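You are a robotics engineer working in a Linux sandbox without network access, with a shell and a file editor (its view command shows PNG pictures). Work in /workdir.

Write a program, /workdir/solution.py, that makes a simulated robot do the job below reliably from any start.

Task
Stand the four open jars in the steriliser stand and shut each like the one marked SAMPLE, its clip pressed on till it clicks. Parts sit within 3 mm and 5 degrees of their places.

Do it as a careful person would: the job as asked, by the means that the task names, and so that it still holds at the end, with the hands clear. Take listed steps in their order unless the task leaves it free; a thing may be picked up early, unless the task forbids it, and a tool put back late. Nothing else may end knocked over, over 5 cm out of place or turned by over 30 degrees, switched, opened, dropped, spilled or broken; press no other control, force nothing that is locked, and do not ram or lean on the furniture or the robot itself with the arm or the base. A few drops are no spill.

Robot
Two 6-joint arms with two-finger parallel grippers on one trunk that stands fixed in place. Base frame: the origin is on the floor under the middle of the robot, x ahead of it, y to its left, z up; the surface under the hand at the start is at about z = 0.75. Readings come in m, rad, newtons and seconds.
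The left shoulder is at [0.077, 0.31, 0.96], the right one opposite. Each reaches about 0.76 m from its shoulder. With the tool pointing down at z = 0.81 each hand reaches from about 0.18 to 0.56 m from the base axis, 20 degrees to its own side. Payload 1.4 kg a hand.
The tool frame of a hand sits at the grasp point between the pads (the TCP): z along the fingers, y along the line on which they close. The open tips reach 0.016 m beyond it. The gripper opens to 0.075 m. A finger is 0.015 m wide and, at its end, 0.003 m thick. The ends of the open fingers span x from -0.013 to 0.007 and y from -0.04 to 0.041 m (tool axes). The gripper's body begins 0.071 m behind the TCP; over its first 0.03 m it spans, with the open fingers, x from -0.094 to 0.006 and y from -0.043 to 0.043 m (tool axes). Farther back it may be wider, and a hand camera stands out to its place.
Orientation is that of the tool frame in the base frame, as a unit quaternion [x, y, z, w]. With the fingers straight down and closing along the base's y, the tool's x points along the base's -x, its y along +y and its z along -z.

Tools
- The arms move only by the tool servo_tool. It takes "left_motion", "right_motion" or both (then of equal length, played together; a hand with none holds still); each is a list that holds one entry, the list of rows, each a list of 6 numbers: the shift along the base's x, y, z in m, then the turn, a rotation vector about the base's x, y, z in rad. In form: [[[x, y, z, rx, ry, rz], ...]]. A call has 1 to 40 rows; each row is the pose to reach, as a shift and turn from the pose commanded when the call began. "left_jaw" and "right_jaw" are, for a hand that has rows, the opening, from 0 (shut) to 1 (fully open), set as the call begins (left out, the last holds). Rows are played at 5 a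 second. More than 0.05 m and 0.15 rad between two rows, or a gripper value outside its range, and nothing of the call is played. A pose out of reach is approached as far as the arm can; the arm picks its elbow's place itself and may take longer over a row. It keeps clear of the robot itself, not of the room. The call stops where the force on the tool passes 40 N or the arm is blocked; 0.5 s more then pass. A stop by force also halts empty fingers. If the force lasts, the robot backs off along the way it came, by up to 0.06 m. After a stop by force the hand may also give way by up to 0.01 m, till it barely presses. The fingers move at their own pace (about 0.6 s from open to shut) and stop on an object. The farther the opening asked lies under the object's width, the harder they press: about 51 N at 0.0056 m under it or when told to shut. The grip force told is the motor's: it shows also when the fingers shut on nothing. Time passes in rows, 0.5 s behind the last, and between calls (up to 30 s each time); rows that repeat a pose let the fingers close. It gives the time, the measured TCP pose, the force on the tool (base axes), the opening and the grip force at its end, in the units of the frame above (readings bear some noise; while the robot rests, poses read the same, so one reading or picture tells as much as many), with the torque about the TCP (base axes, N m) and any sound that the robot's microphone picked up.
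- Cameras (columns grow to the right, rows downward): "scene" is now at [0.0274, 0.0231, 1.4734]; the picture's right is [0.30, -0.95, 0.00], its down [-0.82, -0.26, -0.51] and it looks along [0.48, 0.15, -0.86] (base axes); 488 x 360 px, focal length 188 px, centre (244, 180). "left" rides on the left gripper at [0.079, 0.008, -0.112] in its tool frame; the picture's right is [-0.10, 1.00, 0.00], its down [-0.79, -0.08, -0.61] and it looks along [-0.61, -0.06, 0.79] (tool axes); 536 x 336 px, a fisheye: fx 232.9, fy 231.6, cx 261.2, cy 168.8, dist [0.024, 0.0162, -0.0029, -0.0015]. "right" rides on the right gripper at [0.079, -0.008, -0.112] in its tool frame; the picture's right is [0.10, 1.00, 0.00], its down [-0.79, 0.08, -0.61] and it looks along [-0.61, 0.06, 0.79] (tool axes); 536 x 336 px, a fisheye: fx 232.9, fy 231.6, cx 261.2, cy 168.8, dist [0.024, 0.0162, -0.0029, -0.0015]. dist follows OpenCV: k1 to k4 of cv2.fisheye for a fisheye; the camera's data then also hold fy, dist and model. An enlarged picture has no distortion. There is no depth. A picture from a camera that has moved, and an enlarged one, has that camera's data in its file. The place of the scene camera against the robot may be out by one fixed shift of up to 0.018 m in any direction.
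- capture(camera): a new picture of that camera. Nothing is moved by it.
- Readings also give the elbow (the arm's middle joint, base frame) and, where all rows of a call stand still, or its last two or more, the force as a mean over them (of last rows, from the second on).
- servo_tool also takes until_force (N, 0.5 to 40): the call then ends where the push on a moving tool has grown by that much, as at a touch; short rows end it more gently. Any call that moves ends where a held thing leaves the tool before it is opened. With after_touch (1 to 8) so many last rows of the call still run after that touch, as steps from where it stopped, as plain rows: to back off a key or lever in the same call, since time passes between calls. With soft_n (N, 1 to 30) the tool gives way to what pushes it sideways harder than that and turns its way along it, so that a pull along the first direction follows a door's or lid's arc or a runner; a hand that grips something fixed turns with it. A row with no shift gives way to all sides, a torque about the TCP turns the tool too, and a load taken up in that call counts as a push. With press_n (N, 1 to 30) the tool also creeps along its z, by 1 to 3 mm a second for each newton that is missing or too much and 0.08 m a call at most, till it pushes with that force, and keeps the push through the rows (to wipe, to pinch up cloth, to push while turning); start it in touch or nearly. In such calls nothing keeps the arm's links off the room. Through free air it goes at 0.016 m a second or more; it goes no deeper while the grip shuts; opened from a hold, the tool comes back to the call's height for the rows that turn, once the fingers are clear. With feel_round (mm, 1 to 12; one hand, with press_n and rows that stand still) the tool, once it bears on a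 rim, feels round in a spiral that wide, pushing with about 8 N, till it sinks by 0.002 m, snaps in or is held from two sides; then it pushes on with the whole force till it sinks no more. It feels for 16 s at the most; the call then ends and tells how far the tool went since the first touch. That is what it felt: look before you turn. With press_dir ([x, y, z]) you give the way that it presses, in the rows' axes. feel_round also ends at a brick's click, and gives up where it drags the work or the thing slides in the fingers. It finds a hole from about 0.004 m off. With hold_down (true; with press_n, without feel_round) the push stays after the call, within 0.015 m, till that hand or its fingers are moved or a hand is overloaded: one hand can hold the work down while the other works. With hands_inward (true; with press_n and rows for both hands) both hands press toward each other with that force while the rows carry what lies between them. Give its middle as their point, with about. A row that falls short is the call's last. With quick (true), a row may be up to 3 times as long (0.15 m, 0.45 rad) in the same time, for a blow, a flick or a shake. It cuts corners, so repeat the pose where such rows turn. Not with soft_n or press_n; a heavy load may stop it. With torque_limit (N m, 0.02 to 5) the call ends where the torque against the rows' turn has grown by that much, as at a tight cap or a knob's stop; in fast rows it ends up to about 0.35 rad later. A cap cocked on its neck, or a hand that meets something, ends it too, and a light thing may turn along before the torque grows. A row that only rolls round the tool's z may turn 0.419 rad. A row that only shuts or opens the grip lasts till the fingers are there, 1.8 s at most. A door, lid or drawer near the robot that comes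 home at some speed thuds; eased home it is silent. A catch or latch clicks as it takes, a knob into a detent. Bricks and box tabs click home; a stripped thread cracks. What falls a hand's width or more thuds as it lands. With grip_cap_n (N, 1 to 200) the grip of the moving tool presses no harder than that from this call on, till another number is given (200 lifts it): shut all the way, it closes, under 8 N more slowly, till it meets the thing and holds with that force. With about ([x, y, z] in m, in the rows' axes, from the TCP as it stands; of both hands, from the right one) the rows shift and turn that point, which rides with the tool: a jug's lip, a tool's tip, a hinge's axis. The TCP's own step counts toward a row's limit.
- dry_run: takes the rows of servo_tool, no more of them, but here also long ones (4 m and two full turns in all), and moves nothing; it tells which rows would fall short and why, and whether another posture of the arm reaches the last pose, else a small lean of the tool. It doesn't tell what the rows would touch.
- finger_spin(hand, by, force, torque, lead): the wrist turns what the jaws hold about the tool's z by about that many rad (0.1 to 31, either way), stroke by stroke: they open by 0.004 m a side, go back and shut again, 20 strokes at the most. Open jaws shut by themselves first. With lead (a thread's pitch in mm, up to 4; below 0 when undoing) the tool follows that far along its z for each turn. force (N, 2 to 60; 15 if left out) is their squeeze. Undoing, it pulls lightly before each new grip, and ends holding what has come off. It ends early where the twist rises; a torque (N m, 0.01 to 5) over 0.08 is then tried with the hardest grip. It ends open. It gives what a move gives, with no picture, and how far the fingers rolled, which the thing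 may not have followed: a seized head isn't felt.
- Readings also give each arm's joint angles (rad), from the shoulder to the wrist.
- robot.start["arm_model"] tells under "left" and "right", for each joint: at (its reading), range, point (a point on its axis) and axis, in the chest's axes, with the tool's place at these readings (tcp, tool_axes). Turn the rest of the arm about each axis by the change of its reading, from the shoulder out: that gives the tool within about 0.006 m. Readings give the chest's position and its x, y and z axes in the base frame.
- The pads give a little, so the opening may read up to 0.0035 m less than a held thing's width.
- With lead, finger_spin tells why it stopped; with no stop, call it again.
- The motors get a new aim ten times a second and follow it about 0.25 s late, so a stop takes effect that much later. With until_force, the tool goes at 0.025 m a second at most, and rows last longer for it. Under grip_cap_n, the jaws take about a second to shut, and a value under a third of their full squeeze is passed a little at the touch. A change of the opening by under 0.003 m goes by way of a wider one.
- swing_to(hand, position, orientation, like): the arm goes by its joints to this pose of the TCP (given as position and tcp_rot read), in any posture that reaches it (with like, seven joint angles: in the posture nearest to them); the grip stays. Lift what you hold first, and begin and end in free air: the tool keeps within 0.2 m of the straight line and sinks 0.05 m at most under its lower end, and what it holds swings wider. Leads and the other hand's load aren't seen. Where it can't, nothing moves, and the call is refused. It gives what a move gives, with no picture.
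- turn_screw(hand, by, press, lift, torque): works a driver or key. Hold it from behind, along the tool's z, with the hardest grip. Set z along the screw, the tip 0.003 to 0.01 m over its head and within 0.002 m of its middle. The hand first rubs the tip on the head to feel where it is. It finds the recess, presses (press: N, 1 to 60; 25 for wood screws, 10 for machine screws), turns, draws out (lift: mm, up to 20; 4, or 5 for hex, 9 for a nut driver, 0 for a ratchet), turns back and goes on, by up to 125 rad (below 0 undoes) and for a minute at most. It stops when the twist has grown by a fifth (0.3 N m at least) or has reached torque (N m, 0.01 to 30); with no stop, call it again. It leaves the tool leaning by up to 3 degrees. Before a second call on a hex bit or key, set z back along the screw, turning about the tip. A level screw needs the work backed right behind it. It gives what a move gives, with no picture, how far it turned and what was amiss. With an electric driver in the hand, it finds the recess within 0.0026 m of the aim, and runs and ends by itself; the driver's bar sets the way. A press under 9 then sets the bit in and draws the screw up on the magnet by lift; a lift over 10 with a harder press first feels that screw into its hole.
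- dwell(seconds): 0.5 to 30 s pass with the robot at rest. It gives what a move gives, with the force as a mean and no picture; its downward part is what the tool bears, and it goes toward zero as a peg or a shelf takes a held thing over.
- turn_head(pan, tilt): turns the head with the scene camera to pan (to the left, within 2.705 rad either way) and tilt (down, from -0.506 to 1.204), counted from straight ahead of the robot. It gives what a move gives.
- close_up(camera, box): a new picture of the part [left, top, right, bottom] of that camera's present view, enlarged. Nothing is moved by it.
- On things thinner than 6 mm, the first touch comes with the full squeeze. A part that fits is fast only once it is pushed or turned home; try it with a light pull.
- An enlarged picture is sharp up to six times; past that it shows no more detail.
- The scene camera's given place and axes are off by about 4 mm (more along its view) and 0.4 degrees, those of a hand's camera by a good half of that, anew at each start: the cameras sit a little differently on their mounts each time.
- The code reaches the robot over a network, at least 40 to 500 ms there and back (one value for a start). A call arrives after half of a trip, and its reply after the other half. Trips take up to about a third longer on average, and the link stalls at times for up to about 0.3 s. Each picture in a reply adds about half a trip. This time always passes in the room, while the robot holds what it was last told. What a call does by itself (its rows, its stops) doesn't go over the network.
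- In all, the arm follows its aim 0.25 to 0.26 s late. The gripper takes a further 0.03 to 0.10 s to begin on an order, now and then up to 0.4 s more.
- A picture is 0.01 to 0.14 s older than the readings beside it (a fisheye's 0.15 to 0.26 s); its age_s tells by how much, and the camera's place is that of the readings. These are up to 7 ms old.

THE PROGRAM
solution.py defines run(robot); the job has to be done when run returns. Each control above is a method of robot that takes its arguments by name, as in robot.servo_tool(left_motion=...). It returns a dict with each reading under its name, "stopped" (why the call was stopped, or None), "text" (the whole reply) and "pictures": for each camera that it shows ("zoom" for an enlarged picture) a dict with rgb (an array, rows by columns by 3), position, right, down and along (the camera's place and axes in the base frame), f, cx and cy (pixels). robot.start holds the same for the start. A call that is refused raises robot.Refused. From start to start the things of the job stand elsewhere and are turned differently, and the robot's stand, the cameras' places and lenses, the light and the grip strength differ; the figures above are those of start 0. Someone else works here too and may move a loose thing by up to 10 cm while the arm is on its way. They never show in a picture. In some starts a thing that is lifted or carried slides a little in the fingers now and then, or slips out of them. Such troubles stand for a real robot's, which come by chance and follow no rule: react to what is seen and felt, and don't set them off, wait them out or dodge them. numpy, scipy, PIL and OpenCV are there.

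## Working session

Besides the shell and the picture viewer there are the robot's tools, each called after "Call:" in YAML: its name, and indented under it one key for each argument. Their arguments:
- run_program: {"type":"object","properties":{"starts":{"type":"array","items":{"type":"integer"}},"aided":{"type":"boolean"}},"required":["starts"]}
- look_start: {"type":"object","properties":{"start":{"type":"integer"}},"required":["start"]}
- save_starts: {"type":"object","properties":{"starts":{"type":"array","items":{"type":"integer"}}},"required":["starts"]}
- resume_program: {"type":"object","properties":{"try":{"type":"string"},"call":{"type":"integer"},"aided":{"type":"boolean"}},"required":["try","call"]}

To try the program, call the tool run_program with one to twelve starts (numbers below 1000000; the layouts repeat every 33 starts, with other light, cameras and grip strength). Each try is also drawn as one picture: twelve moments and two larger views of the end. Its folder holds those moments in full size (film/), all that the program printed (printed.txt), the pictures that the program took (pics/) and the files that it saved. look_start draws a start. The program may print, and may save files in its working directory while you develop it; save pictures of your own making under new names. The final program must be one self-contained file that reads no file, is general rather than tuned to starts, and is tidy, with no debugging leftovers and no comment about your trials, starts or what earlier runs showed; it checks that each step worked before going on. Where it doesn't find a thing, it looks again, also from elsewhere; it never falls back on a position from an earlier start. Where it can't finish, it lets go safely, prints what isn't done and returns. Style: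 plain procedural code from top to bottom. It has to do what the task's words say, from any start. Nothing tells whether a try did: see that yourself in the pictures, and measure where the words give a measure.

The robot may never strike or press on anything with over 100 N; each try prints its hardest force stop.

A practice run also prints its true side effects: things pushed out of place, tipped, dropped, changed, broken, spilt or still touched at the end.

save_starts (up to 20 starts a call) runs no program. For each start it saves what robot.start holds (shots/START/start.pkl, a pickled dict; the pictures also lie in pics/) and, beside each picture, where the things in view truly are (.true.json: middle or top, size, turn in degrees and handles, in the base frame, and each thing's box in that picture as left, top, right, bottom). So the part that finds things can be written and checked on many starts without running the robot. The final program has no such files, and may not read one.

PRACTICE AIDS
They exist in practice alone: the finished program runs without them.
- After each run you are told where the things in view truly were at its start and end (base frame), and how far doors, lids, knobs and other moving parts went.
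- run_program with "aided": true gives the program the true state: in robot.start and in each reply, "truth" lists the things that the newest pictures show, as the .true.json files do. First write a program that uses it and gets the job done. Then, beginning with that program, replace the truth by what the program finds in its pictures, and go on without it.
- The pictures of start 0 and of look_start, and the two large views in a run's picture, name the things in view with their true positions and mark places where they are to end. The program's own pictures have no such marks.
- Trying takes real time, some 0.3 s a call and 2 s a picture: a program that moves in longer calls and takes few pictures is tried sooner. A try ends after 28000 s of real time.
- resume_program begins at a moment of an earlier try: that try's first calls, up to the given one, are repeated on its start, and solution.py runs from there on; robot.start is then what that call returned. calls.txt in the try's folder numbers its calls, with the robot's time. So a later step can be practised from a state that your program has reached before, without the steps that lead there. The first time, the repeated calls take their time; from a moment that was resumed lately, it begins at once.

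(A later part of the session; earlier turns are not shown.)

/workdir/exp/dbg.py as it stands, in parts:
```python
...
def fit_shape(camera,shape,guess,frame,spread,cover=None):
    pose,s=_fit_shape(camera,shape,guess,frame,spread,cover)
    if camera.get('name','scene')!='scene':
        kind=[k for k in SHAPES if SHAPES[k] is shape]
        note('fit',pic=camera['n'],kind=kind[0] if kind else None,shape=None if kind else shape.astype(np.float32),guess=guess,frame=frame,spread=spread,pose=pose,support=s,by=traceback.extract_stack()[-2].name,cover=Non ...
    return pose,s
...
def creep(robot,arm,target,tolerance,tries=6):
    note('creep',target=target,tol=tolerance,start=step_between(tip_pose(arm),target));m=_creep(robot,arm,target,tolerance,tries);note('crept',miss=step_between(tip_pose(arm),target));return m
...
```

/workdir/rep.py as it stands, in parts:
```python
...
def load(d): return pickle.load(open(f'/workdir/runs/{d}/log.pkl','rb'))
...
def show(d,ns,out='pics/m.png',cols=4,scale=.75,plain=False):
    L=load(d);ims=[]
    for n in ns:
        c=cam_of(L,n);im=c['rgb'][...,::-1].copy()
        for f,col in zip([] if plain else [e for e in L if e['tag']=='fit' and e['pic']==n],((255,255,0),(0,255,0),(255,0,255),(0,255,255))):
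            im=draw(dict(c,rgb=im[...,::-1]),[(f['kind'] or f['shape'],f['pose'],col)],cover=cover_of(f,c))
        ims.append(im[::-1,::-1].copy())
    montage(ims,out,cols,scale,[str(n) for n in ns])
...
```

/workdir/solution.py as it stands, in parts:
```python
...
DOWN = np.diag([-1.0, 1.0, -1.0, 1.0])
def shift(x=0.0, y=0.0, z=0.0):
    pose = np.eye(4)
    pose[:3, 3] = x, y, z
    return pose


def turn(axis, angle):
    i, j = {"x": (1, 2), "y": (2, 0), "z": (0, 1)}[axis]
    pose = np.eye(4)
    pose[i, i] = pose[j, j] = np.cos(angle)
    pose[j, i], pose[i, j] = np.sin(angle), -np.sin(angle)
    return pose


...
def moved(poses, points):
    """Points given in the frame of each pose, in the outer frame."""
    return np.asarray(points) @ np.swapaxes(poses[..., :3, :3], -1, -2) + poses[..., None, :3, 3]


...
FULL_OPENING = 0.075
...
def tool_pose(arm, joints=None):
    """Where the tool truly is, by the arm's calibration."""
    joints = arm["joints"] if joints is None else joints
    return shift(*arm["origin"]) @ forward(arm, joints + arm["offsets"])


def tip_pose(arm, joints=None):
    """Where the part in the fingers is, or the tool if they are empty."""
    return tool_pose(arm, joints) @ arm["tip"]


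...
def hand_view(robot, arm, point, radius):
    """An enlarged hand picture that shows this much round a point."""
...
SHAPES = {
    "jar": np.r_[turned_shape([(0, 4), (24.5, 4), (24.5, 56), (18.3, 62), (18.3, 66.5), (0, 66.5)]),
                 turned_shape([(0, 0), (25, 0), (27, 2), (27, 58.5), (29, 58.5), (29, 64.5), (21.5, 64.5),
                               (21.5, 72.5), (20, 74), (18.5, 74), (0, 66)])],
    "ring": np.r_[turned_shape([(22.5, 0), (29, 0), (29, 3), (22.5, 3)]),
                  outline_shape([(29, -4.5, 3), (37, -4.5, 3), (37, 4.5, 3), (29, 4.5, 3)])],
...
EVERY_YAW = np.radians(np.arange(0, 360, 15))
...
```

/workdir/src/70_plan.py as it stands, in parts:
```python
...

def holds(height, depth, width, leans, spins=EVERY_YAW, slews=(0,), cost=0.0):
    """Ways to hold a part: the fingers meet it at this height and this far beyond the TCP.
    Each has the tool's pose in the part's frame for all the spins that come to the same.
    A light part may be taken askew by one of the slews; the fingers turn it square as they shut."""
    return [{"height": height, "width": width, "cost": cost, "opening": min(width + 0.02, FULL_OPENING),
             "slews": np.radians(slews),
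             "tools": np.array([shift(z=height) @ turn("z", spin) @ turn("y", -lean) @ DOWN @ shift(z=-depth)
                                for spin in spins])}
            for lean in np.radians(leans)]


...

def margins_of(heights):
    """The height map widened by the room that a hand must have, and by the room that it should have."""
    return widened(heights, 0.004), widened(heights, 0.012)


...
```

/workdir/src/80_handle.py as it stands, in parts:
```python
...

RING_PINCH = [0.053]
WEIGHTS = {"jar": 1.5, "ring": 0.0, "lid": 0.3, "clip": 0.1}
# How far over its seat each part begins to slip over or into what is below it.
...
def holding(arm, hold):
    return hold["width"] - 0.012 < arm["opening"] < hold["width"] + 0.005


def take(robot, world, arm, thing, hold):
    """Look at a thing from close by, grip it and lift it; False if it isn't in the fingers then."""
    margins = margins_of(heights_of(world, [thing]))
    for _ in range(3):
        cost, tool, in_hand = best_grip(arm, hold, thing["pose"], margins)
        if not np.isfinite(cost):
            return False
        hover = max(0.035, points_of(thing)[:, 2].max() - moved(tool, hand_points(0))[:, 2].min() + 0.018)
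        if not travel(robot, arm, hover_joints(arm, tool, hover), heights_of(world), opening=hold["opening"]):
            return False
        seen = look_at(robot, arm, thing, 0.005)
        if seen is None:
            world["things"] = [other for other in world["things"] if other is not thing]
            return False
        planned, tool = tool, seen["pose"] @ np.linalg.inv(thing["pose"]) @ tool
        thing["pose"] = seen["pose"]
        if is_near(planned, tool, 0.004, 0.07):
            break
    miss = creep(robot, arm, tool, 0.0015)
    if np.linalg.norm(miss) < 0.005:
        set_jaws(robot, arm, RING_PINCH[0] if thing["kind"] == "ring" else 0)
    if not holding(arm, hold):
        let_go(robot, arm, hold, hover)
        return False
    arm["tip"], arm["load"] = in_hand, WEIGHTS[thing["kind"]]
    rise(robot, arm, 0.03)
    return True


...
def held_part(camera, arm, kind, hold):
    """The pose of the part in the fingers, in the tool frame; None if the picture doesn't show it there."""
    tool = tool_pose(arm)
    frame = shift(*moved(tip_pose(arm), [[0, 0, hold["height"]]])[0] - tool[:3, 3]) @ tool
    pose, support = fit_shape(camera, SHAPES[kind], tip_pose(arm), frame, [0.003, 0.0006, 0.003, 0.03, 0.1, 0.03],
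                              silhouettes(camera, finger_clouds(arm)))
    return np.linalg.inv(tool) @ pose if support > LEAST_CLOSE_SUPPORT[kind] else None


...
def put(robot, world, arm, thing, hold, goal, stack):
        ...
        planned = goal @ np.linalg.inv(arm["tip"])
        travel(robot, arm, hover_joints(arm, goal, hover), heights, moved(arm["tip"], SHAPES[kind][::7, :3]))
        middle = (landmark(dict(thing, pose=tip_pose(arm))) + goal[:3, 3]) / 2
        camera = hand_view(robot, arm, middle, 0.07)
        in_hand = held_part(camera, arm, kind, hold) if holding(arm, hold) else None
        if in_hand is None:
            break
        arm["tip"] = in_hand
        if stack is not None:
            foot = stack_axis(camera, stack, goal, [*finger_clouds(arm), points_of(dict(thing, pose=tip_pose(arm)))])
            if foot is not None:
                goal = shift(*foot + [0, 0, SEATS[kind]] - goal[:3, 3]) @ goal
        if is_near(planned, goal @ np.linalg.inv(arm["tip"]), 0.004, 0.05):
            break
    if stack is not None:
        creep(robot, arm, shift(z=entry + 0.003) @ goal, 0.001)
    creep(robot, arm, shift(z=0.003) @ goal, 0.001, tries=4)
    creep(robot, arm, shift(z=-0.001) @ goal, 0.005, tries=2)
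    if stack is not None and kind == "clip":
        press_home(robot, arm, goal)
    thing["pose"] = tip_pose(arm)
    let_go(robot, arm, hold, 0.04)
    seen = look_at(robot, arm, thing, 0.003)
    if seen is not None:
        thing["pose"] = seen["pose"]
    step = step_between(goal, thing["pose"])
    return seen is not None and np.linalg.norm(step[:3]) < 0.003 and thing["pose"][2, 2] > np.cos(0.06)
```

```bash
cd /workdir && cat exp/dbg.py exp/one.py mkresume.py rep.py build.sh dev.py; ls exp runs
```

```text
# ======== development harness
import pickle,copy,traceback,time as _time,base64,zlib
LOG=[];_N=[0];_T=[0.0];LIMIT={'moves':99}
def _slim(x):
    if isinstance(x,dict):
        if 'rgb' in x: return {k:(np.zeros(v.shape[:2]+(0,),np.uint8) if k=='rgb' else _slim(v)) for k,v in x.items() if k!='log'}
        return {k:_slim(v) for k,v in x.items()}
    if isinstance(x,list): return [_slim(v) for v in x]
    return copy.deepcopy(x)
def note(tag,**k): LOG.append(dict(k,tag=tag,n=_N[0],t=_T[0]))
def _flush(): pickle.dump(LOG,open('log.pkl','wb'))
class _Spy:
    def __init__(s,r): s.r=r;s.start=r.start;s.Refused=r.Refused
    def __getattr__(s,name):
        def f(**k):
            _N[0]+=1;rep=getattr(s.r,name)(**k)
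            if 'time_s' in rep: _T[0]=rep['time_s']
            if name not in('close_up','capture'):
                txt=rep['text'];snd=[l for l in txt.split('\n') if any(w in l.lower() for w in('sound','click','thud','heard','crack'))]
                note('call',name=name,stopped=rep['stopped'],snd=snd,text=txt if rep['stopped'] or snd else None,r={q:rep[q] for q in rep if 'force' in q or 'width' in q},truth=rep.get('truth'))
            return rep
        return f
_close_up=close_up
def close_up(*a):
    c=_close_up(*a);c['n']=_N[0];c['name']=a[1]
    if a[1]!='scene': note('pic',cam={k:v for k,v in c.items() if k!='rgb'},png=cv2.imencode('.jpg',c['rgb'][...,::-1],[cv2.IMWRITE_JPEG_QUALITY,98,cv2.IMWRITE_JPEG_SAMPLING_FACTOR,cv2.IMWRITE_JPEG_SAMPLING_FACTOR_444])[1])
    return c
_overview=overview
def overview(*a):
    c=_overview(*a);note('view',cam={k:v for k,v in c.items() if k!='rgb'},png=cv2.imencode('.jpg',c['rgb'][...,::-1].astype(np.uint8),[cv2.IMWRITE_JPEG_QUALITY,97,cv2.IMWRITE_JPEG_SAMPLING_FACTOR,cv2.IMWRITE_JPEG_SAMPLING_FACTOR_444])[1]);return c
_fit_shape=fit_shape
def fit_shape(camera,shape,guess,frame,spread,cover=None):
    pose,s=_fit_shape(camera,shape,guess,frame,spread,cover)
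    if camera.get('name','scene')!='scene':
        kind=[k for k in SHAPES if SHAPES[k] is shape]
        note('fit',pic=camera['n'],kind=kind[0] if kind else None,shape=None if kind else shape.astype(np.float32),guess=guess,frame=frame,spread=spread,pose=pose,support=s,by=traceback.extract_stack()[-2].name,cover=None if cover is None else zlib.compress(np.packbits(cover).tobytes()))
    return pose,s
_play=play
def play(robot,arm,rows,opening=None,**o):
    r=_play(robot,arm,rows,opening,**o)
    note('play',arm=arm['name'],by=traceback.extract_stack()[-2].name,rows=len(rows),tip=tip_pose(arm),joints=arm['joints'].copy(),lag=arm['command']-arm['joints'],opening=arm['opening'],load=arm['load']);return r
_creep=creep
def creep(robot,arm,target,tolerance,tries=6):
    note('creep',target=target,tol=tolerance,start=step_between(tip_pose(arm),target));m=_creep(robot,arm,target,tolerance,tries);note('crept',miss=step_between(tip_pose(arm),target));return m
_take=take
def take(*a):
    r=_take(*a);note('took',ok=r,opening=a[2]['opening']);return r
_put=put
def put(*a):
    r=_put(*a);note('put',ok=r,pose=a[3]['pose']);return r
_next_move=next_move
def next_move(arms,world):
    note('state',state=pickle.dumps(_slim([arms,world])));_flush()
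    if LIMIT['moves']<=0: return None
    LIMIT['moves']-=1
    t=_time.process_time();m=_next_move(arms,world)
    if m: note('move',kind=m['thing']['kind'],arm=m['arm']['name'],pose=m['thing']['pose'].copy(),goal=m['goal'],final=m['stack'] is not None,cost=m['cost'],hold=m['hold']['tools'][0],cpu=_time.process_time()-t)
    return m
_run=run
def main(robot): _run(robot)
def run(robot):
    try: main(_Spy(robot))
    except Exception: print(traceback.format_exc()[-900:])
    finally: _flush()
# one jar from bottom to top
def _next_move(arms,world):
    cup=cups_in_order(arms,world)[-1];st=world['stacks'][cup]
    if len(st)==4: return None
    m=plan_seating(arms,world,cup,list(SEATS)[len(st)])
    return m and dict(m,stack=st if m['final'] else None)
LIMIT['moves']=5
"""mkresume.py RUN K : exp/state.py holds the state before move K"""
from rep import *
import base64
e=[e for e in load(sys.argv[1]) if e['tag']=='state'][int(sys.argv[2])]
open('/workdir/exp/state.py','w').write('STATE=%r\n'%base64.b64encode(zlib.compress(e['state']))+'''def resumed(robot):
    arms,world=pickle.loads(zlib.decompress(base64.b64decode(STATE)));return arms,world
def main(robot): work(robot,*resumed(robot))
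''');print('call',e['n'])
"""rep.py RUN [from_move to_move] : what a logged try did"""
from dev import *
import zlib
def load(d): return pickle.load(open(f'/workdir/runs/{d}/log.pkl','rb'))
def cam_of(L,n,tag='pic'):
    e=[e for e in L if e['tag']==tag and e['n']==n][0];return dict(e['cam'],rgb=cv2.imdecode(e['png'],1)[...,::-1].copy())
def cover_of(f,c): return np.zeros(c['rgb'].shape[:2],bool) if f['cover'] is None else np.unpackbits(np.frombuffer(zlib.decompress(f['cover']),np.uint8))[:c['rgb'].shape[0]*c['rgb'].shape[1]].reshape(c['rgb'].shape[:2]).astype(bool)
def mm(v): return '('+' '.join('%.1f'%(x*1e3) for x in v[:3])+('|'+' '.join('%.1f'%np.degrees(x) for x in v[3:]) if len(v)>3 else '')+')'
def lean(h): return np.degrees(np.arctan2(h[0,2] if abs(h[1,2])<1e-6 else h[1,2],-h[2,2]))
def show(d,ns,out='pics/m.png',cols=4,scale=.75,plain=False):
    L=load(d);ims=[]
    for n in ns:
        c=cam_of(L,n);im=c['rgb'][...,::-1].copy()
        for f,col in zip([] if plain else [e for e in L if e['tag']=='fit' and e['pic']==n],((255,255,0),(0,255,0),(255,0,255),(0,255,255))):
            im=draw(dict(c,rgb=im[...,::-1]),[(f['kind'] or f['shape'],f['pose'],col)],cover=cover_of(f,c))
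        ims.append(im[::-1,::-1].copy())
    montage(ims,out,cols,scale,[str(n) for n in ns])
def report(d,a=0,b=99,plays=False):
    L=load(d);k=-1;line=''
    for e in L:
        t=e['tag']
        if t=='move': k+=1
        if not a<=max(k,0)<=b: continue
        if t=='move': print('\n#%d n%d t%d %s %s %d° %s->%s %s cost %.1f cpu %.0f'%(k,e['n'],e['t'],e['kind'],e['arm'],lean(e['hold']),(e['pose'][:3,3]*1e3).round(),(e['goal'][:3,3]*1e3).round(),'SEAT' if e['final'] else 'rest',e['cost'],e['cpu']))
        elif t=='fit' and e['by']!='sight_stand': print('  fit%d %s %s %.2f %s'%(e['pic'],e['by'],e['kind'],e['support'],mm(step_between(e['guess'],e['pose']))))
        elif t=='creep': tg=e['target'];line='  creep '+mm(e['start'][:3])
        elif t=='play' and e['by']=='creep': line+=' '+mm(step_between(e['tip'],tg)[:3])
        elif t=='play' and (plays or e['by']=='press_home'): print('  play',e['n'],e['by'],e['rows'],mm(e['tip'][:3,3]),(e['lag']*1e3).round(),'w%.1f'%(e['opening']*1e3),e['load'])
        elif t=='crept': print(line,'rot',np.degrees(e['miss'][3:]).round(1))
        elif t=='call' and (e['stopped'] or e['snd']): print('  !!',e['n'],e['stopped'],e['snd'])
        elif t=='took': print('  took',e['ok'],'%.1f'%(e['opening']*1e3))
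        elif t=='put': print('  put',e['ok'],mm(e['pose'][:3,3]))
if __name__=='__main__': report(sys.argv[1],*map(int,sys.argv[2:]))
#!/bin/bash
# ./build.sh [extra parts]: solution.py = src/* + extras
cd /workdir; cat src/*.py "$@" > solution.py
"""development helpers (not part of the solution)"""
import os
os.environ['OMP_NUM_THREADS']='1';os.environ['OPENBLAS_NUM_THREADS']='1'
import glob,pickle,time,json,sys
for _f in sorted(glob.glob('/workdir/src/[0-8]*.py')): exec(compile(open(_f).read(),_f,'exec'))
from mont import montage
np.set_printoptions(precision=4,suppress=True,linewidth=170)
cv2.setNumThreads(1)
def draw(camera,items,scale=1,cover=None):
    im=cv2.resize(camera['rgb'][...,::-1],None,fx=scale,fy=scale,interpolation=cv2.INTER_CUBIC).copy()
    cov=np.zeros(camera['rgb'].shape[:2],bool) if cover is None else cover
    for shape,pose,col in items:
        if isinstance(shape,str): shape=SHAPES[shape]
        _,px,n,w=visible_edges(camera,shape,pose,cov)
        for u in px: cv2.circle(im,tuple(int(v) for v in (u*scale-.5)*8),7,col,-1,cv2.LINE_AA,3)
    return im
def pics(x):
    if isinstance(x,dict):
        if 'rgb' in x: return [x]
        return sum([pics(v) for v in x.values()],[])
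    if isinstance(x,(list,tuple)): return sum([pics(v) for v in x],[])
    return []
exp:
base.py
d1.py
d2.py
d3.py
dbg.py
e1.py
e2.py
e3.py
one.py
r1.py
r2.py
state.py
survey.py

runs:
002_start1
004_start0
005_start1
006_start2
006_start4
007_start3
008_start3
009_start3
010_start3
010_start36
011_start7
012_start0
012_start10
012_start13
012_start16
012_start19
012_start2
012_start22
012_start23
012_start29
012_start4
012_start6
012_start8
013_start23
014_start23
015_start3
016_start3
017_start18
017_start20
```

View /workdir/start0/pics/000_scene.png

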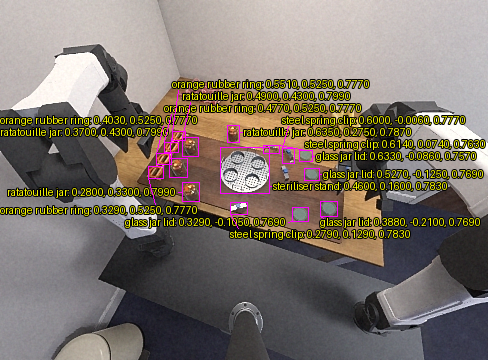

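```bash
cd /workdir && python3 rep.py 015_start3 | head -80; ls runs/015_start3 runs/015_start3/film | head -40; cat exp/r2.py
```

```text
  fit13 mount_by_fingertips None 0.92 (-0.7 0.0 -2.7|0.0 0.0 0.0)
  fit25 mount_by_fingertips None 0.93 (-1.9 1.2 0.6|0.0 0.0 0.0)

#0 n41 t119 jar left 0° [344. 295. 761.]->[365. 167. 765.] SEAT cost 0.0 cpu 0
  fit43 refit jar 0.56 (-0.8 1.4 0.1|0.8 -0.6 2.0)
  creep (-2.5 -0.1 -39.4) (-2.2 0.4 -6.7) (-0.3 -0.9 -2.5) (1.4 -0.0 1.6) rot [ 0.3 -1.8 -0.2]
  took True 57.0
  fit50 held_part jar 0.55 (2.8 -1.7 1.9|-0.8 -1.6 0.0)
  fit50 stack_axis cup 0.46 (-0.9 0.1 0.3|0.0 0.0 0.0)
  creep (-3.9 1.3 -17.7) (1.8 -0.4 -4.7) (-1.8 1.1 -1.8) (-1.1 0.5 -0.5) (0.1 -0.2 1.9) rot [ 1.2  2.4 -0. ]
  creep (0.1 -0.2 -20.1) (-1.3 0.4 -7.6) (0.8 -0.3 1.0) rot [0.6 1.  0. ]
  creep (0.8 -0.3 -3.0) (0.5 -0.1 -1.9) (0.4 0.0 -1.8) rot [0.6 1.  0. ]
  fit61 refit jar 0.51 (-2.1 0.6 0.7|1.0 1.4 1.1)
  put True (361.9 168.1 766.9)

#1 n68 t172 ring left 0° [354. 486. 776.]->[362. 168. 830.] SEAT cost 0.0 cpu 0
  fit70 refit ring 0.86 (-2.8 1.9 0.5|0.8 0.6 -0.2)
  creep (-1.6 2.2 -35.5) (-0.6 -0.7 -6.6) (0.1 0.2 -0.7) rot [ 0.1 -0.1 -0.2]
  took True 56.0
  fit76 held_part ring 0.31 (-1.0 0.5 0.6|0.9 2.9 0.5)
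  creep (1.0 -0.0 -21.8) (-1.1 0.5 -7.1) (1.4 -0.9 0.7) (-0.3 0.2 1.1) rot [0.5 1.  0.1]
  creep (-0.3 0.2 -8.4) (-0.5 0.5 -1.3) (-0.5 -0.2 -0.6) rot [ 0.2  0.3 -0. ]
  creep (-0.5 -0.2 -4.6) (-0.3 0.7 -4.3) (-0.8 0.1 -4.2) rot [ 0.2  0.1 -0.1]
  fit86 refit ring 0.38 (-0.8 2.5 -1.1|-0.7 6.3 0.1)
  put False (362.6 168.0 832.7)

#2 n93 t220 ring left 0° [429. 486. 776.]->[362. 168. 830.] SEAT cost 0.0 cpu 0
  fit95 refit ring 0.85 (-2.7 2.0 0.0|0.8 0.2 -0.1)
  creep (-3.8 2.1 -37.3) (-0.9 0.7 -7.2) (-2.1 -2.8 -2.5) (-0.9 -0.8 2.7) rot [ 0.4 -0.3 -0.9]
  took True 56.0
  fit102 held_part ring 0.34 (-0.9 0.5 -0.5|0.7 2.5 0.6)
  creep (0.7 0.8 -22.4) (-1.7 0.1 -7.2) (1.3 0.4 0.4) (0.7 -0.2 0.6) rot [ 0.4  0.4 -0.4]
  creep (0.7 -0.2 -8.9) (1.5 -0.3 -3.2) (1.4 -0.4 -3.1) (1.3 -0.3 -2.8) (1.2 -0.2 -2.7) rot [ 0.1 -0.1 -0.5]
  creep (1.2 -0.2 -6.7) (1.1 -0.3 -6.8) (-0.1 -0.7 -6.3) rot [-0.5 -0.6 -0.4]
  fit114 refit ring 0.83 (0.7 -2.0 -3.7|-0.2 -0.1 -3.3)
  put True (362.6 166.8 831.1)

#3 n121 t274 lid left 5° [256. -84. 761.]->[362. 168. 832.] SEAT cost 0.1 cpu 0
  fit124 refit lid 0.78 (-0.1 -1.7 4.8|-1.2 -0.6 0.1)
  fit126 refit lid 0.77 (-0.2 -0.0 -1.1|0.1 0.1 0.1)
  creep (-0.7 1.0 -38.2) (-0.8 1.4 -9.0) (0.7 -0.5 1.1) rot [-0.2 -0.2 -0.1]
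  took True 56.9
  fit132 held_part lid 0.64 (0.4 -0.4 2.0|-0.1 0.0 0.0)
  fit132 stack_axis None 0.53 (2.8 -1.9 0.6|0.0 0.0 0.0)
  creep (3.2 -2.4 -26.6) (0.9 -0.2 -4.3) (0.1 -0.5 -0.5) rot [ 0.7  1.1 -0.3]
  creep (0.1 -0.5 -7.0) (-0.3 0.8 0.4) rot [ 0.5  0.7 -0.1]
  creep (-0.3 0.8 -3.6) (-0.6 -0.2 -1.1) rot [ 0.4  0.4 -0.3]
  fit139 refit lid 0.73 (-0.8 -0.9 0.8|0.5 0.3 -0.1)
  put True (364.5 165.5 834.0)

#4 n146 t327 clip left 5° [344. -86. 762.]->[362. 168. 819.] SEAT cost 0.5 cpu 0
  fit149 refit clip 0.59 (-0.6 -1.2 1.7|0.4 1.1 0.6)
  creep (2.8 -3.1 -34.2) (0.7 -0.5 -7.2) (-3.3 2.2 -3.9) (-3.7 5.6 -1.0) (-5.5 7.8 -0.4) (-8.0 11.3 -2.1) (-8.3 11.7 -1.8) rot [ 3.5  1.9 -0.5]
  took False 35.9
runs/015_start3:
calls.txt
film
film.png
log.pkl
pics
printed.txt
solution.py

runs/015_start3/film:
00_0s.png
01_15s.png
02_48s.png
03_82s.png
04_103s.png
05_129s.png
06_153s.png
07_184s.png
08_221s.png
09_275s.png
10_328s.png
11_365s.png
_take2=take;_P=[.054,.052,.050,.047]
def take(robot,world,arm,thing,hold):
    if thing['kind']=='ring': RING_PINCH[0]=_P[0];_P.append(_P.pop(0))
    r=_take2(robot,world,arm,thing,hold)
    if r and thing['kind']=='ring': hand_view(robot,arm,tool_pose(arm)[:3,3],.06)
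    return r
_let_go=let_go
def let_go(robot,arm,hold,height):
    hand_view(robot,arm,tool_pose(arm)[:3,3],.06);_let_go(robot,arm,hold,height)
LIMIT['moves']=15
```

```bash
cd /workdir && python3 - <<'E'
import re
p='src/70_plan.py';s=open(p).read()
a=s.index('def holds(');b=s.index('def margins_of')
s=s[:a]+'''def holds(place, pinch, width, leans, spins=EVERY_YAW, slews=(0,), cost=0.0, room=0.02):
    """Ways to hold a part: the point of the tool that pinch gives for each lean comes to this place in the part.
    Each has the tool's pose in the part's frame for all the spins that come to the same.
    A light part may be taken askew by one of the slews; the fingers turn it square as they shut."""
    return [{"pinch": shift(*pinch(lean)), "width": width, "cost": cost, "opening": min(width + room, FULL_OPENING),
             "slews": np.radians(slews),
             "tools": np.array([turn("z", spin) @ shift(*place) @ turn("y", -lean) @ DOWN
                                @ np.linalg.inv(shift(*pinch(lean))) for spin in spins])}
            for lean in np.radians(leans)]


def pad(depth):
    return lambda lean: (0, 0, depth)


def lowest_corner(lean):
    return 0.005 * np.tanh(4 * lean), 0, 0.015


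LEANS = [*range(-30, 40, 5), *range(40, 66, 2)]
SLEWS = (0, -15, 15, -30, 30)
HOLDS = {
    "jar": (holds((0, 0, 0.0605), pad(0.007), 0.058, LEANS)
            + holds((0, 0, 0.036), pad(0.004), 0.054, range(-140, 141, 10), cost=1)),
    "ring": sum((holds((0, wall, 0), lowest_corner, 0.0065, LEANS, room=0.012) for wall in (0.0257, -0.0257)), []),
    "lid": holds((0, 0, 0.0095), pad(0.01), 0.058, LEANS),
    "clip": (holds((0, 0, 0.0385), pad(0.01), 0.016, LEANS, (0, np.pi), SLEWS)
             + holds((0, 0, 0.037), pad(0.01), 0.015, LEANS, (np.pi / 2, -np.pi / 2), SLEWS, cost=0.5)
             + holds((0, 0, 0.018), pad(0.008), 0.0634, range(-180, 180, 10), (0, np.pi), SLEWS[:3], cost=2)),
}


'''+s[b:]
open(p,'w').write(s)
p='src/80_handle.py';s=open(p).read()
s=s.replace('RING_PINCH = [0.053]\n','')
s=s.replace('RING_PINCH[0] if thing["kind"] == "ring" else 0','0')
s=s.replace('hold["width"] - 0.012 <','hold["width"] - 0.0055 <')
s=s.replace('''    frame = shift(*moved(tip_pose(arm), [[0, 0, hold["height"]]])[0] - tool[:3, 3]) @ tool
    pose, support = fit_shape(camera, SHAPES[kind], tip_pose(arm), frame, [0.003, 0.0006, 0.003, 0.03, 0.1, 0.03],
''','''    play = 0.1 if kind == "ring" else 0.03
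    pose, support = fit_shape(camera, SHAPES[kind], tip_pose(arm), tool @ hold["pinch"],
                              [0.003, 0.0006, 0.003, play, 0.1, play],
''')
s=s.replace('''    if stack is not None:
        creep(robot, arm, shift(z=entry + 0.003) @ goal, 0.001)
    creep(robot, arm, shift(z=0.003) @ goal, 0.001, tries=4)
    creep(robot, arm, shift(z=-0.001) @ goal, 0.005, tries=2)
''','''    if stack is not None:
        creep(robot, arm, shift(z=entry + 0.003) @ goal, 0.001)
    if stack is None or kind != "ring":
        creep(robot, arm, shift(z=0.003) @ goal, 0.001, tries=4)
        creep(robot, arm, shift(z=-0.001) @ goal, 0.005, tries=2)
''')
s=s.replace('''    thing["pose"] = tip_pose(arm)
    let_go''','''    thing["pose"] = shift(z=goal[2, 3] - tip_pose(arm)[2, 3]) @ tip_pose(arm)
    let_go''')
open(p,'w').write(s)
E
cat > exp/r2.py <<'E'
_take2=take
def take(robot,world,arm,thing,hold):
    r=_take2(robot,world,arm,thing,hold)
    if r and thing['kind'] in('ring','clip'): hand_view(robot,arm,tool_pose(arm)[:3,3],.06)
    return r
_let_go=let_go
def let_go(robot,arm,hold,height):
    hand_view(robot,arm,tool_pose(arm)[:3,3],.06);_let_go(robot,arm,hold,height)
E
python3 mkresume.py 015_start3 1; ./build.sh exp/dbg.py exp/one.py exp/r2.py exp/state.py; echo "LIMIT['moves']=3" >> solution.py; python3 -c "import solution"
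```

```text
call 68
```

Call:
resume_program:
  try: "015_start3"
  call: 68

```text
start 3: the program ran to its end; ended at 331 s after 91 calls; force stops 1, the hardest at 41 N; side effects: none; picture: runs/018_start3/film.png
truly, at the start (base frame, m): steriliser stand middle [0.406, 0.11, 0.783], turned -90.0 degrees; ratatouille jar middle [0.337, 0.285, 0.799], turned -94.0 degrees; orange rubber ring middle [0.274, 0.474, 0.777], turned 90.0 degrees; glass jar lid middle [0.342, -0.177, 0.769], turned -173.0 degrees; ratatouille jar middle [0.241, 0.288, 0.799], turned -6.0 degrees; orange rubber ring middle [0.348, 0.475, 0.777], turned 105.0 degrees; glass jar lid middle [0.249, -0.093, 0.769], turned 110.0 degrees; ratatouille jar middle [0.578, 0.218, 0.787], turned -115.0 degrees; orange rubber ring middle [0.422, 0.475, 0.777], turned 120.0 degrees; glass jar lid middle [0.581, -0.105, 0.757], turned 142.0 degrees; ratatouille jar middle [0.222, 0.121, 0.799], turned 28.0 degrees; orange rubber ring middle [0.496, 0.475, 0.777], turned 135.0 degrees; glass jar lid middle [0.578, -0.206, 0.757], turned 180.0 degrees; steel spring clip middle [0.497, -0.071, 0.783], turned 119.0 degrees; steel spring clip middle [0.423, -0.138, 0.783], turned 82.0 degrees; steel spring clip middle [0.591, -0.013, 0.771], turned 121.0 degrees
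truly, at the end (base frame, m): steriliser stand middle [0.406, 0.11, 0.783], turned -90.0 degrees; ratatouille jar middle [0.358, 0.157, 0.803], turned -126.0 degrees; orange rubber ring middle [0.275, 0.472, 0.777], turned 90.0 degrees; glass jar lid middle [0.342, -0.177, 0.769], turned -173.0 degrees; ratatouille jar middle [0.241, 0.288, 0.799], turned -6.0 degrees; orange rubber ring middle [0.358, 0.158, 0.831], turned 45.0 degrees; glass jar lid middle [0.359, 0.158, 0.84], turned 140.0 degrees; ratatouille jar middle [0.578, 0.218, 0.787], turned -115.0 degrees; orange rubber ring middle [0.423, 0.473, 0.777], turned 120.0 degrees; glass jar lid middle [0.581, -0.105, 0.757], turned 142.0 degrees; ratatouille jar middle [0.222, 0.121, 0.799], turned 28.0 degrees; orange rubber ring middle [0.497, 0.473, 0.777], turned 135.0 degrees; glass jar lid middle [0.578, -0.206, 0.757], turned 180.0 degrees; steel spring clip middle [0.497, -0.071, 0.783], turned 119.0 degrees; steel spring clip middle [0.423, -0.138, 0.783], turned 82.0 degrees; steel spring clip middle [0.591, -0.013, 0.771], turned 121.0 degrees
```

```bash
cd /workdir && python3 rep.py 018_start3; python3 - <<'E'
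from rep import *
L=load('018_start3');ns=[e['n'] for e in L if e['tag']=='pic'];print(ns);show('018_start3',ns,cols=5,scale=.7)
E
```

```text
#0 n6 t0 ring left 0° [354. 486. 776.]->[362. 168. 830.] SEAT cost 0.0 cpu 0
  fit8 refit ring 0.85 (-2.6 1.6 0.6|0.9 0.5 -0.0)
  creep (0.8 3.1 -31.5) (2.1 0.8 -3.1) (1.0 0.8 -0.7) rot [ 0.3 -0.2 -0. ]
  took True 5.4
  fit15 held_part ring 0.85 (-0.1 -0.5 -0.4|0.6 -1.5 2.5)
  fit15 stack_axis None 0.53 (1.4 -0.2 0.3|0.0 0.0 0.0)
  fit17 held_part ring 0.88 (-0.0 -0.0 -0.0|-0.1 0.1 0.9)
  fit17 stack_axis None 0.54 (0.2 -0.2 0.3|0.0 0.0 0.0)
  creep (0.1 0.8 -21.2) (1.0 -0.6 -5.3) (-0.2 -0.3 -0.1) rot [ 0.5  0.8 -0.1]
  fit23 refit ring 0.86 (-0.8 -0.4 1.0|0.5 0.6 -0.1)
  put True (362.8 167.7 830.8)

#1 n30 t219 lid left 5° [256. -84. 761.]->[362. 168. 832.] SEAT cost 0.1 cpu 0
  fit33 refit lid 0.78 (-0.7 -1.2 3.3|-1.0 -0.4 -0.0)
  creep (0.8 -2.1 -29.9) (-0.1 -0.2 -6.9) (0.1 0.8 -0.4) rot [-0.5 -0.3 -0.1]
  took True 56.9
  fit39 held_part lid 0.65 (-0.6 0.3 0.3|-0.2 -0.3 0.0)
  fit39 stack_axis None 0.56 (1.9 -0.2 0.6|0.0 0.0 0.0)
  creep (2.8 -0.3 -24.5) (0.6 0.3 -6.6) (-1.0 -0.1 -0.7) rot [ 1.  2. -0.]
  creep (-1.0 -0.1 -7.2) (1.3 -0.1 0.2) (-0.8 0.3 0.1) rot [ 0.7  1.2 -0. ]
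  creep (-0.8 0.3 -3.9) (-0.4 0.7 -1.6) (-0.6 0.2 -1.4) rot [ 0.6  0.9 -0. ]
  fit49 refit lid 0.73 (-0.7 -0.9 0.8|0.6 0.8 0.5)
  put True (363.7 166.8 833.9)

#2 n56 t269 clip left 5° [344. -86. 762.]->[362. 168. 819.] SEAT cost 0.4 cpu 0
  fit59 refit clip 0.59 (-0.8 -1.6 1.6|-1.3 2.1 -0.8)
  creep (2.5 -0.4 -32.1) (0.3 0.6 -6.3) (-0.0 -0.5 0.4) rot [ 0.5  0.2 -0.3]
  took True 17.0
  fit66 held_part clip 0.63 (-0.2 0.6 0.9|1.0 -0.1 0.7)
  fit66 stack_axis None 0.43 (2.5 -0.8 0.5|0.0 0.0 0.0)
  creep (2.6 -1.7 -16.1) (0.8 -0.9 -5.5) (0.9 0.8 0.4) (0.4 -0.4 0.5) rot [ 1.4  3.1 -0.7]
  creep (0.4 -0.4 -28.5) (-0.5 0.3 -8.2) (0.0 -0.1 0.3) rot [ 0.3  0.4 -0.6]
  creep (0.0 -0.1 -3.7) (-0.3 -0.1 -2.3) (-0.3 0.1 -1.0) rot [ 0.2  0.2 -0.7]
  !! 74 None ['heard: snap']
  play 74 press_home 4 (363.1 168.2 817.9) [  6.  44.  35. -29. -10.   9.] w17.0 -5
  play 75 press_home 4 (364.0 168.8 816.8) [  4.  71.  60. -31.   1.  10.] w17.0 -10
  play 76 press_home 4 (361.8 170.5 815.0) [  4. 101.  77. -42.  12.   6.] w17.0 -15
  play 77 press_home 4 (360.3 171.3 811.2) [  7. 121. 101. -46.  22.   7.] w17.0 -20
  !! 78 stopped in row 4 (left hand): the force on the tool passed its limit at 41 N (the readings are from after the stop); the commanded pose is now the measured one []
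  play 79 press_home 4 (364.7 167.9 818.5) [ 2.  2.  0. -0. -0.  0.] w17.2 -25
  play 80 press_home 4 (364.7 167.9 818.6) [-0.  0.  0. -0.  0.  0.] w17.0 0.0
  fit84 refit clip 0.60 (-0.7 -0.2 0.2|1.4 1.7 -0.1)
  put True (364.0 167.7 819.4)
[8, 13, 15, 17, 20, 23, 33, 39, 46, 49, 59, 64, 66, 81, 84]
```

View /workdir/pics/m.png

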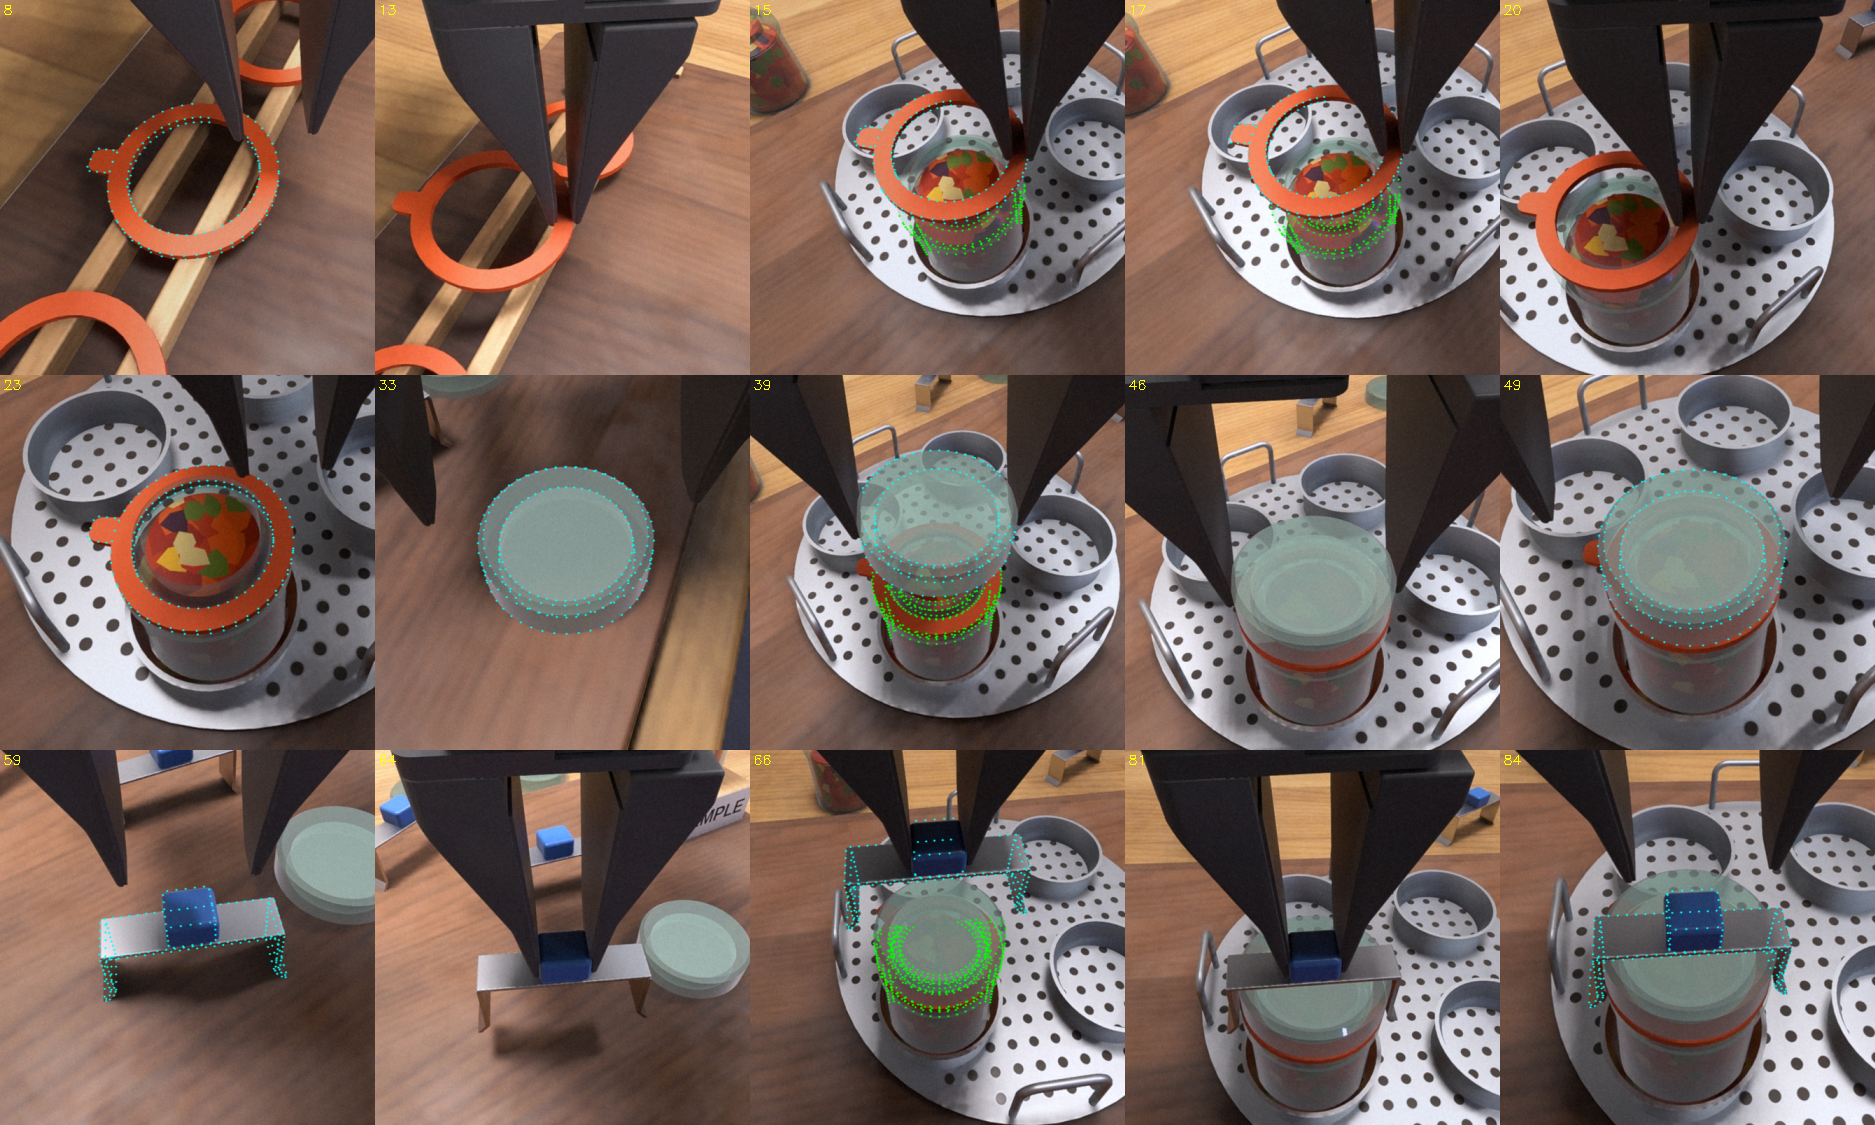

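```bash
cd /workdir && python3 - <<'E'
from rep import *
L=load('018_start3')
for e in L:
    if e['tag']=='call' and 66<e['n']<84: print(e['n'],e['r']['left_contact_force'],e['r'].get('left_mean force'),e['snd'])
print([e['text'] for e in L if e['tag']=='call' and e['n']==74][0])
E
cat runs/018_start3/printed.txt
```

```text
67 [-3.5, 0.2, 1.7] None []
68 [-4.0, 0.8, 1.0] None []
69 [-0.6, -0.9, 1.0] None []
70 [-4.2, 0.2, 2.5] None []
71 [-2.5, 1.4, 1.9] None []
72 [-2.0, 0.2, 2.6] None []
73 [-2.1, 0.7, 3.4] None []
74 [2.6, -0.2, 11.3] None ['heard: snap']
75 [3.6, -2.6, 19.6] None []
76 [2.7, -2.0, 27.3] None []
77 [2.7, -1.9, 33.4] None []
78 [-0.1, 0.6, 4.7] None []
79 [-0.6, -0.2, -0.2] None []
80 [0.2, -0.2, -0.1] None []
82 [0.4, -0.5, -0.5] [0.13, -0.15, 0.43] []
83 [2.1, -1.1, -2.4] None []
time_s: 310.8
left_position: [0.3557, 0.1587, 0.8659]
left_tcp_rot: [-0.014, 0.999, -0.024, 0.031]
left_contact_force: [2.6, -0.2, 11.3]
left_torque: [0.24, 0.21, -0.08]
left_gripper_width: 0.017
left_finger_force: 51.2
left_joint angles: [0.382, 0.375, 0.0, 1.833, 0.859, 1.55, 0.412]
left_elbow: [0.1681, 0.257, 1.2061]
right_position: [0.1814, -0.4814, 0.9967]
right_tcp_rot: [0.469, 0.883, 0.015, -0.019]
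right_contact_force: [-1.1, 0.1, 1.0]
right_torque: [0.13, 0.03, 0.0]
right_gripper_width: 0.075
right_finger_force: 0.1
right_joint angles: [-0.986, 0.007, 0.0, 1.761, 1.422, 1.562, -0.007]
right_elbow: [0.0719, -0.3181, 1.2239]
left joints allow a turn about the tool's z of: [2.618, -1.571]
chest position: [-0.0002, -0.0001, 0.9599]
chest axes: [[1.0, 0.0, 0.0001], [0.0, 1.0, 0.0001], [-0.0001, -0.0001, 1.0]]
head pan, tilt: [0.002, 1.03]
heard: snap
```

```bash
cd /workdir
python3 rep.py 017_start20 | head -70; ls runs/017_start20/pics | head -20; sed -n 70,90p runs/017_start20/calls.txt | cut -c1-200
```

```text
  fit13 mount_by_fingertips None 0.93 (0.7 1.5 1.0|0.0 0.0 0.0)
  fit26 mount_by_fingertips None 0.93 (-0.3 2.0 -1.9|0.0 0.0 0.0)

#0 n42 t121 jar left 29° [499. 234. 761.]->[556. -16. 765.] SEAT cost 1.9 cpu 2
  fit44 refit jar 0.55 (-0.5 1.9 -1.1|1.3 -0.9 -0.1)
  creep (1.0 -0.2 -40.8) (1.0 -0.1 -5.7) (-1.7 0.5 -0.4) (-1.3 0.4 1.4) rot [ 0.1 -0.6 -0.1]
  took True 56.8
  fit51 held_part jar 0.60 (-0.6 0.5 1.7|-0.1 -0.8 0.0)
  fit51 stack_axis cup 0.39 (0.2 -0.5 0.6|0.0 0.0 0.0)
  creep (3.3 -2.3 -16.4) (2.1 -1.4 -3.1) (0.4 0.4 -3.2) (-2.2 1.5 -3.8) (1.0 -0.5 7.1) (0.7 -0.2 6.8) rot [0.9 1.3 0. ]
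  creep (0.7 -0.2 -15.2) (-0.6 0.7 -9.7) (1.0 -0.4 1.4) (0.5 -0.1 0.6) rot [ 0.6  0.7 -0. ]
  creep (0.5 -0.1 -3.4) (-0.7 0.5 -2.9) (-0.5 0.8 -2.8) rot [ 0.7  0.9 -0. ]
  fit65 refit jar 0.53 (-0.1 0.8 3.3|0.5 0.5 1.4)
  put False (556.1 -16.5 770.8)

#1 n73 t180 jar right 25° [556. -17. 771.]->[556. -16. 765.] SEAT cost 4.3 cpu 2
  fit76 refit jar 0.20 (-1.5 -3.9 0.2|0.9 3.3 0.2)
  took False 74.9

#2 n84 t203 jar right 25° [560. -16. 763.]->[556. -16. 765.] SEAT cost 4.4 cpu 2
  fit87 refit jar 0.21 (2.2 -2.4 -0.3|0.2 -1.1 0.2)
  took False 74.9

#3 n95 t234 jar right 25° [560. -16. 763.]->[556. -16. 765.] SEAT cost 4.4 cpu 2
  fit98 refit jar 0.23 (-6.4 -2.7 0.7|-2.1 6.1 -0.4)
  took False 74.9

#4 n106 t265 jar right 25° [561. -16. 764.]->[556. -16. 765.] SEAT cost 4.5 cpu 2
  fit109 refit jar 0.24 (-5.7 1.1 -1.8|1.2 1.0 -0.7)
  took False 74.9

#5 n117 t295 jar right 25° [561. -16. 764.]->[556. -16. 765.] SEAT cost 4.5 cpu 2
  fit120 refit jar 0.21 (-0.2 2.8 1.2|0.1 3.7 1.4)
  took False 74.9

#6 n128 t323 jar right 25° [560. -16. 763.]->[556. -16. 765.] SEAT cost 4.4 cpu 2
  fit131 refit jar 0.20 (-2.9 4.7 -1.6|0.6 -0.8 -0.3)
  took False 74.9

#7 n139 t352 jar right 25° [560. -16. 764.]->[556. -16. 765.] SEAT cost 4.4 cpu 2
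  fit142 refit jar 0.53 (-7.7 -2.1 -2.5|-0.1 2.6 0.4)
  fit144 refit jar 0.54 (2.9 1.9 2.4|0.3 -0.2 0.7)
  creep (4.6 2.7 -41.1) (1.9 1.1 -9.1) (-0.2 -0.3 0.9) rot [-0.5  1.1 -0.1]
  took True 56.8
  fit150 held_part jar 0.60 (-2.0 -0.6 0.1|-0.1 0.8 0.0)
  fit150 stack_axis cup 0.40 (0.0 -1.3 0.3|0.0 0.0 0.0)
  creep (6.0 1.9 -15.5) (6.3 3.5 -5.5) (-3.4 -0.7 -3.2) (-1.7 -1.8 0.1) (-1.0 -0.3 5.7) (-0.4 0.1 5.5) rot [-0.1  0.8 -0.2]
  creep (-0.4 0.1 -16.5) (-1.1 -1.2 -13.2) (1.5 0.6 0.6) (-0.9 -0.9 -0.5) (-0.4 -0.2 1.1) rot [ 0.4  0.2 -0.2]
  creep (-0.4 -0.2 -2.9) (0.3 -0.4 -1.8) (-0.9 -0.5 -1.5) rot [ 0.5  0.4 -0.2]
  fit165 refit jar 0.52 (-0.9 -1.8 0.5|0.4 0.5 0.8)
  put True (555.6 -18.6 766.4)

#8 n173 t423 jar left 20° [419. 202. 762.]->[557.  80. 765.] SEAT cost 0.9 cpu 0
  fit175 refit jar 0.55 (-0.6 0.9 -0.8|0.6 -0.4 -0.3)
  creep (-0.5 -0.9 -41.4) (0.7 0.2 -5.9) (0.6 0.1 -0.2) rot [ 0.2 -0.3 -0.1]
  took True 56.8
  fit181 held_part jar 0.56 (0.1 0.0 -0.2|0.2 -0.2 0.0)
  fit181 stack_axis cup 0.38 (0.1 0.2 0.8|0.0 0.0 0.0)
  creep (0.7 0.6 -17.4) (0.9 0.9 -2.4) (-0.3 -0.2 -2.2) (-1.2 0.9 -2.0) (-0.3 0.2 1.3) rot [ 0.8  1.1 -0.3]
  creep (-0.3 0.2 -20.7) (-1.2 0.4 -8.5) (0.6 -0.2 0.5) rot [ 0.3  0.1 -0.3]
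  creep (0.6 -0.2 -3.5) (0.8 -0.4 -1.3) (0.1 -0.0 -1.4) rot [ 0.3 -0.  -0.3]
  fit193 refit jar 0.55 (0.4 0.4 1.9|0.5 -0.2 -0.1)
  put True (557.9 80.7 768.1)

#9 n201 t475 jar left 10° [323. 219. 761.]->[460. -14. 765.] SEAT cost 0.2 cpu 0
  fit203 refit jar 0.54 (-1.5 -0.0 0.1|0.2 0.3 -1.2)
  creep (-0.8 -0.5 -39.2) (0.6 -0.3 -6.1) (0.6 -0.4 -0.3) rot [ 0.2  0.2 -0.2]
  took True 57.1
  fit209 held_part jar 0.55 (0.2 0.1 0.3|0.4 -0.1 0.1)
  fit209 stack_axis cup 0.45 (1.3 -1.2 -0.0|0.0 0.0 0.0)
000_left.json
000_left.png
000_right.json
000_right.png
000_scene.json
000_scene.png
006_scene.json
006_scene.png
007_zoom.json
007_zoom.png
008_zoom.json
008_zoom.png
009_zoom.json
009_zoom.png
010_zoom.json
010_zoom.png
011_zoom.json
011_zoom.png
012_zoom.json
012_zoom.png
70 180.4 s close_up
71 180.5 s close_up
72 180.6 s close_up
73 180.7 s close_up
74 188.6 s servo_tool
75 193.4 s servo_tool
76 193.4 s close_up
77 198.7 s servo_tool
78 203.7 s servo_tool
79 203.7 s close_up
80 203.8 s close_up
81 203.9 s close_up
82 204.0 s close_up
83 204.1 s close_up
84 204.1 s close_up
85 219.5 s servo_tool
86 224.3 s servo_tool
87 224.3 s close_up
88 229.7 s servo_tool
89 234.9 s servo_tool
90 234.9 s close_up
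```

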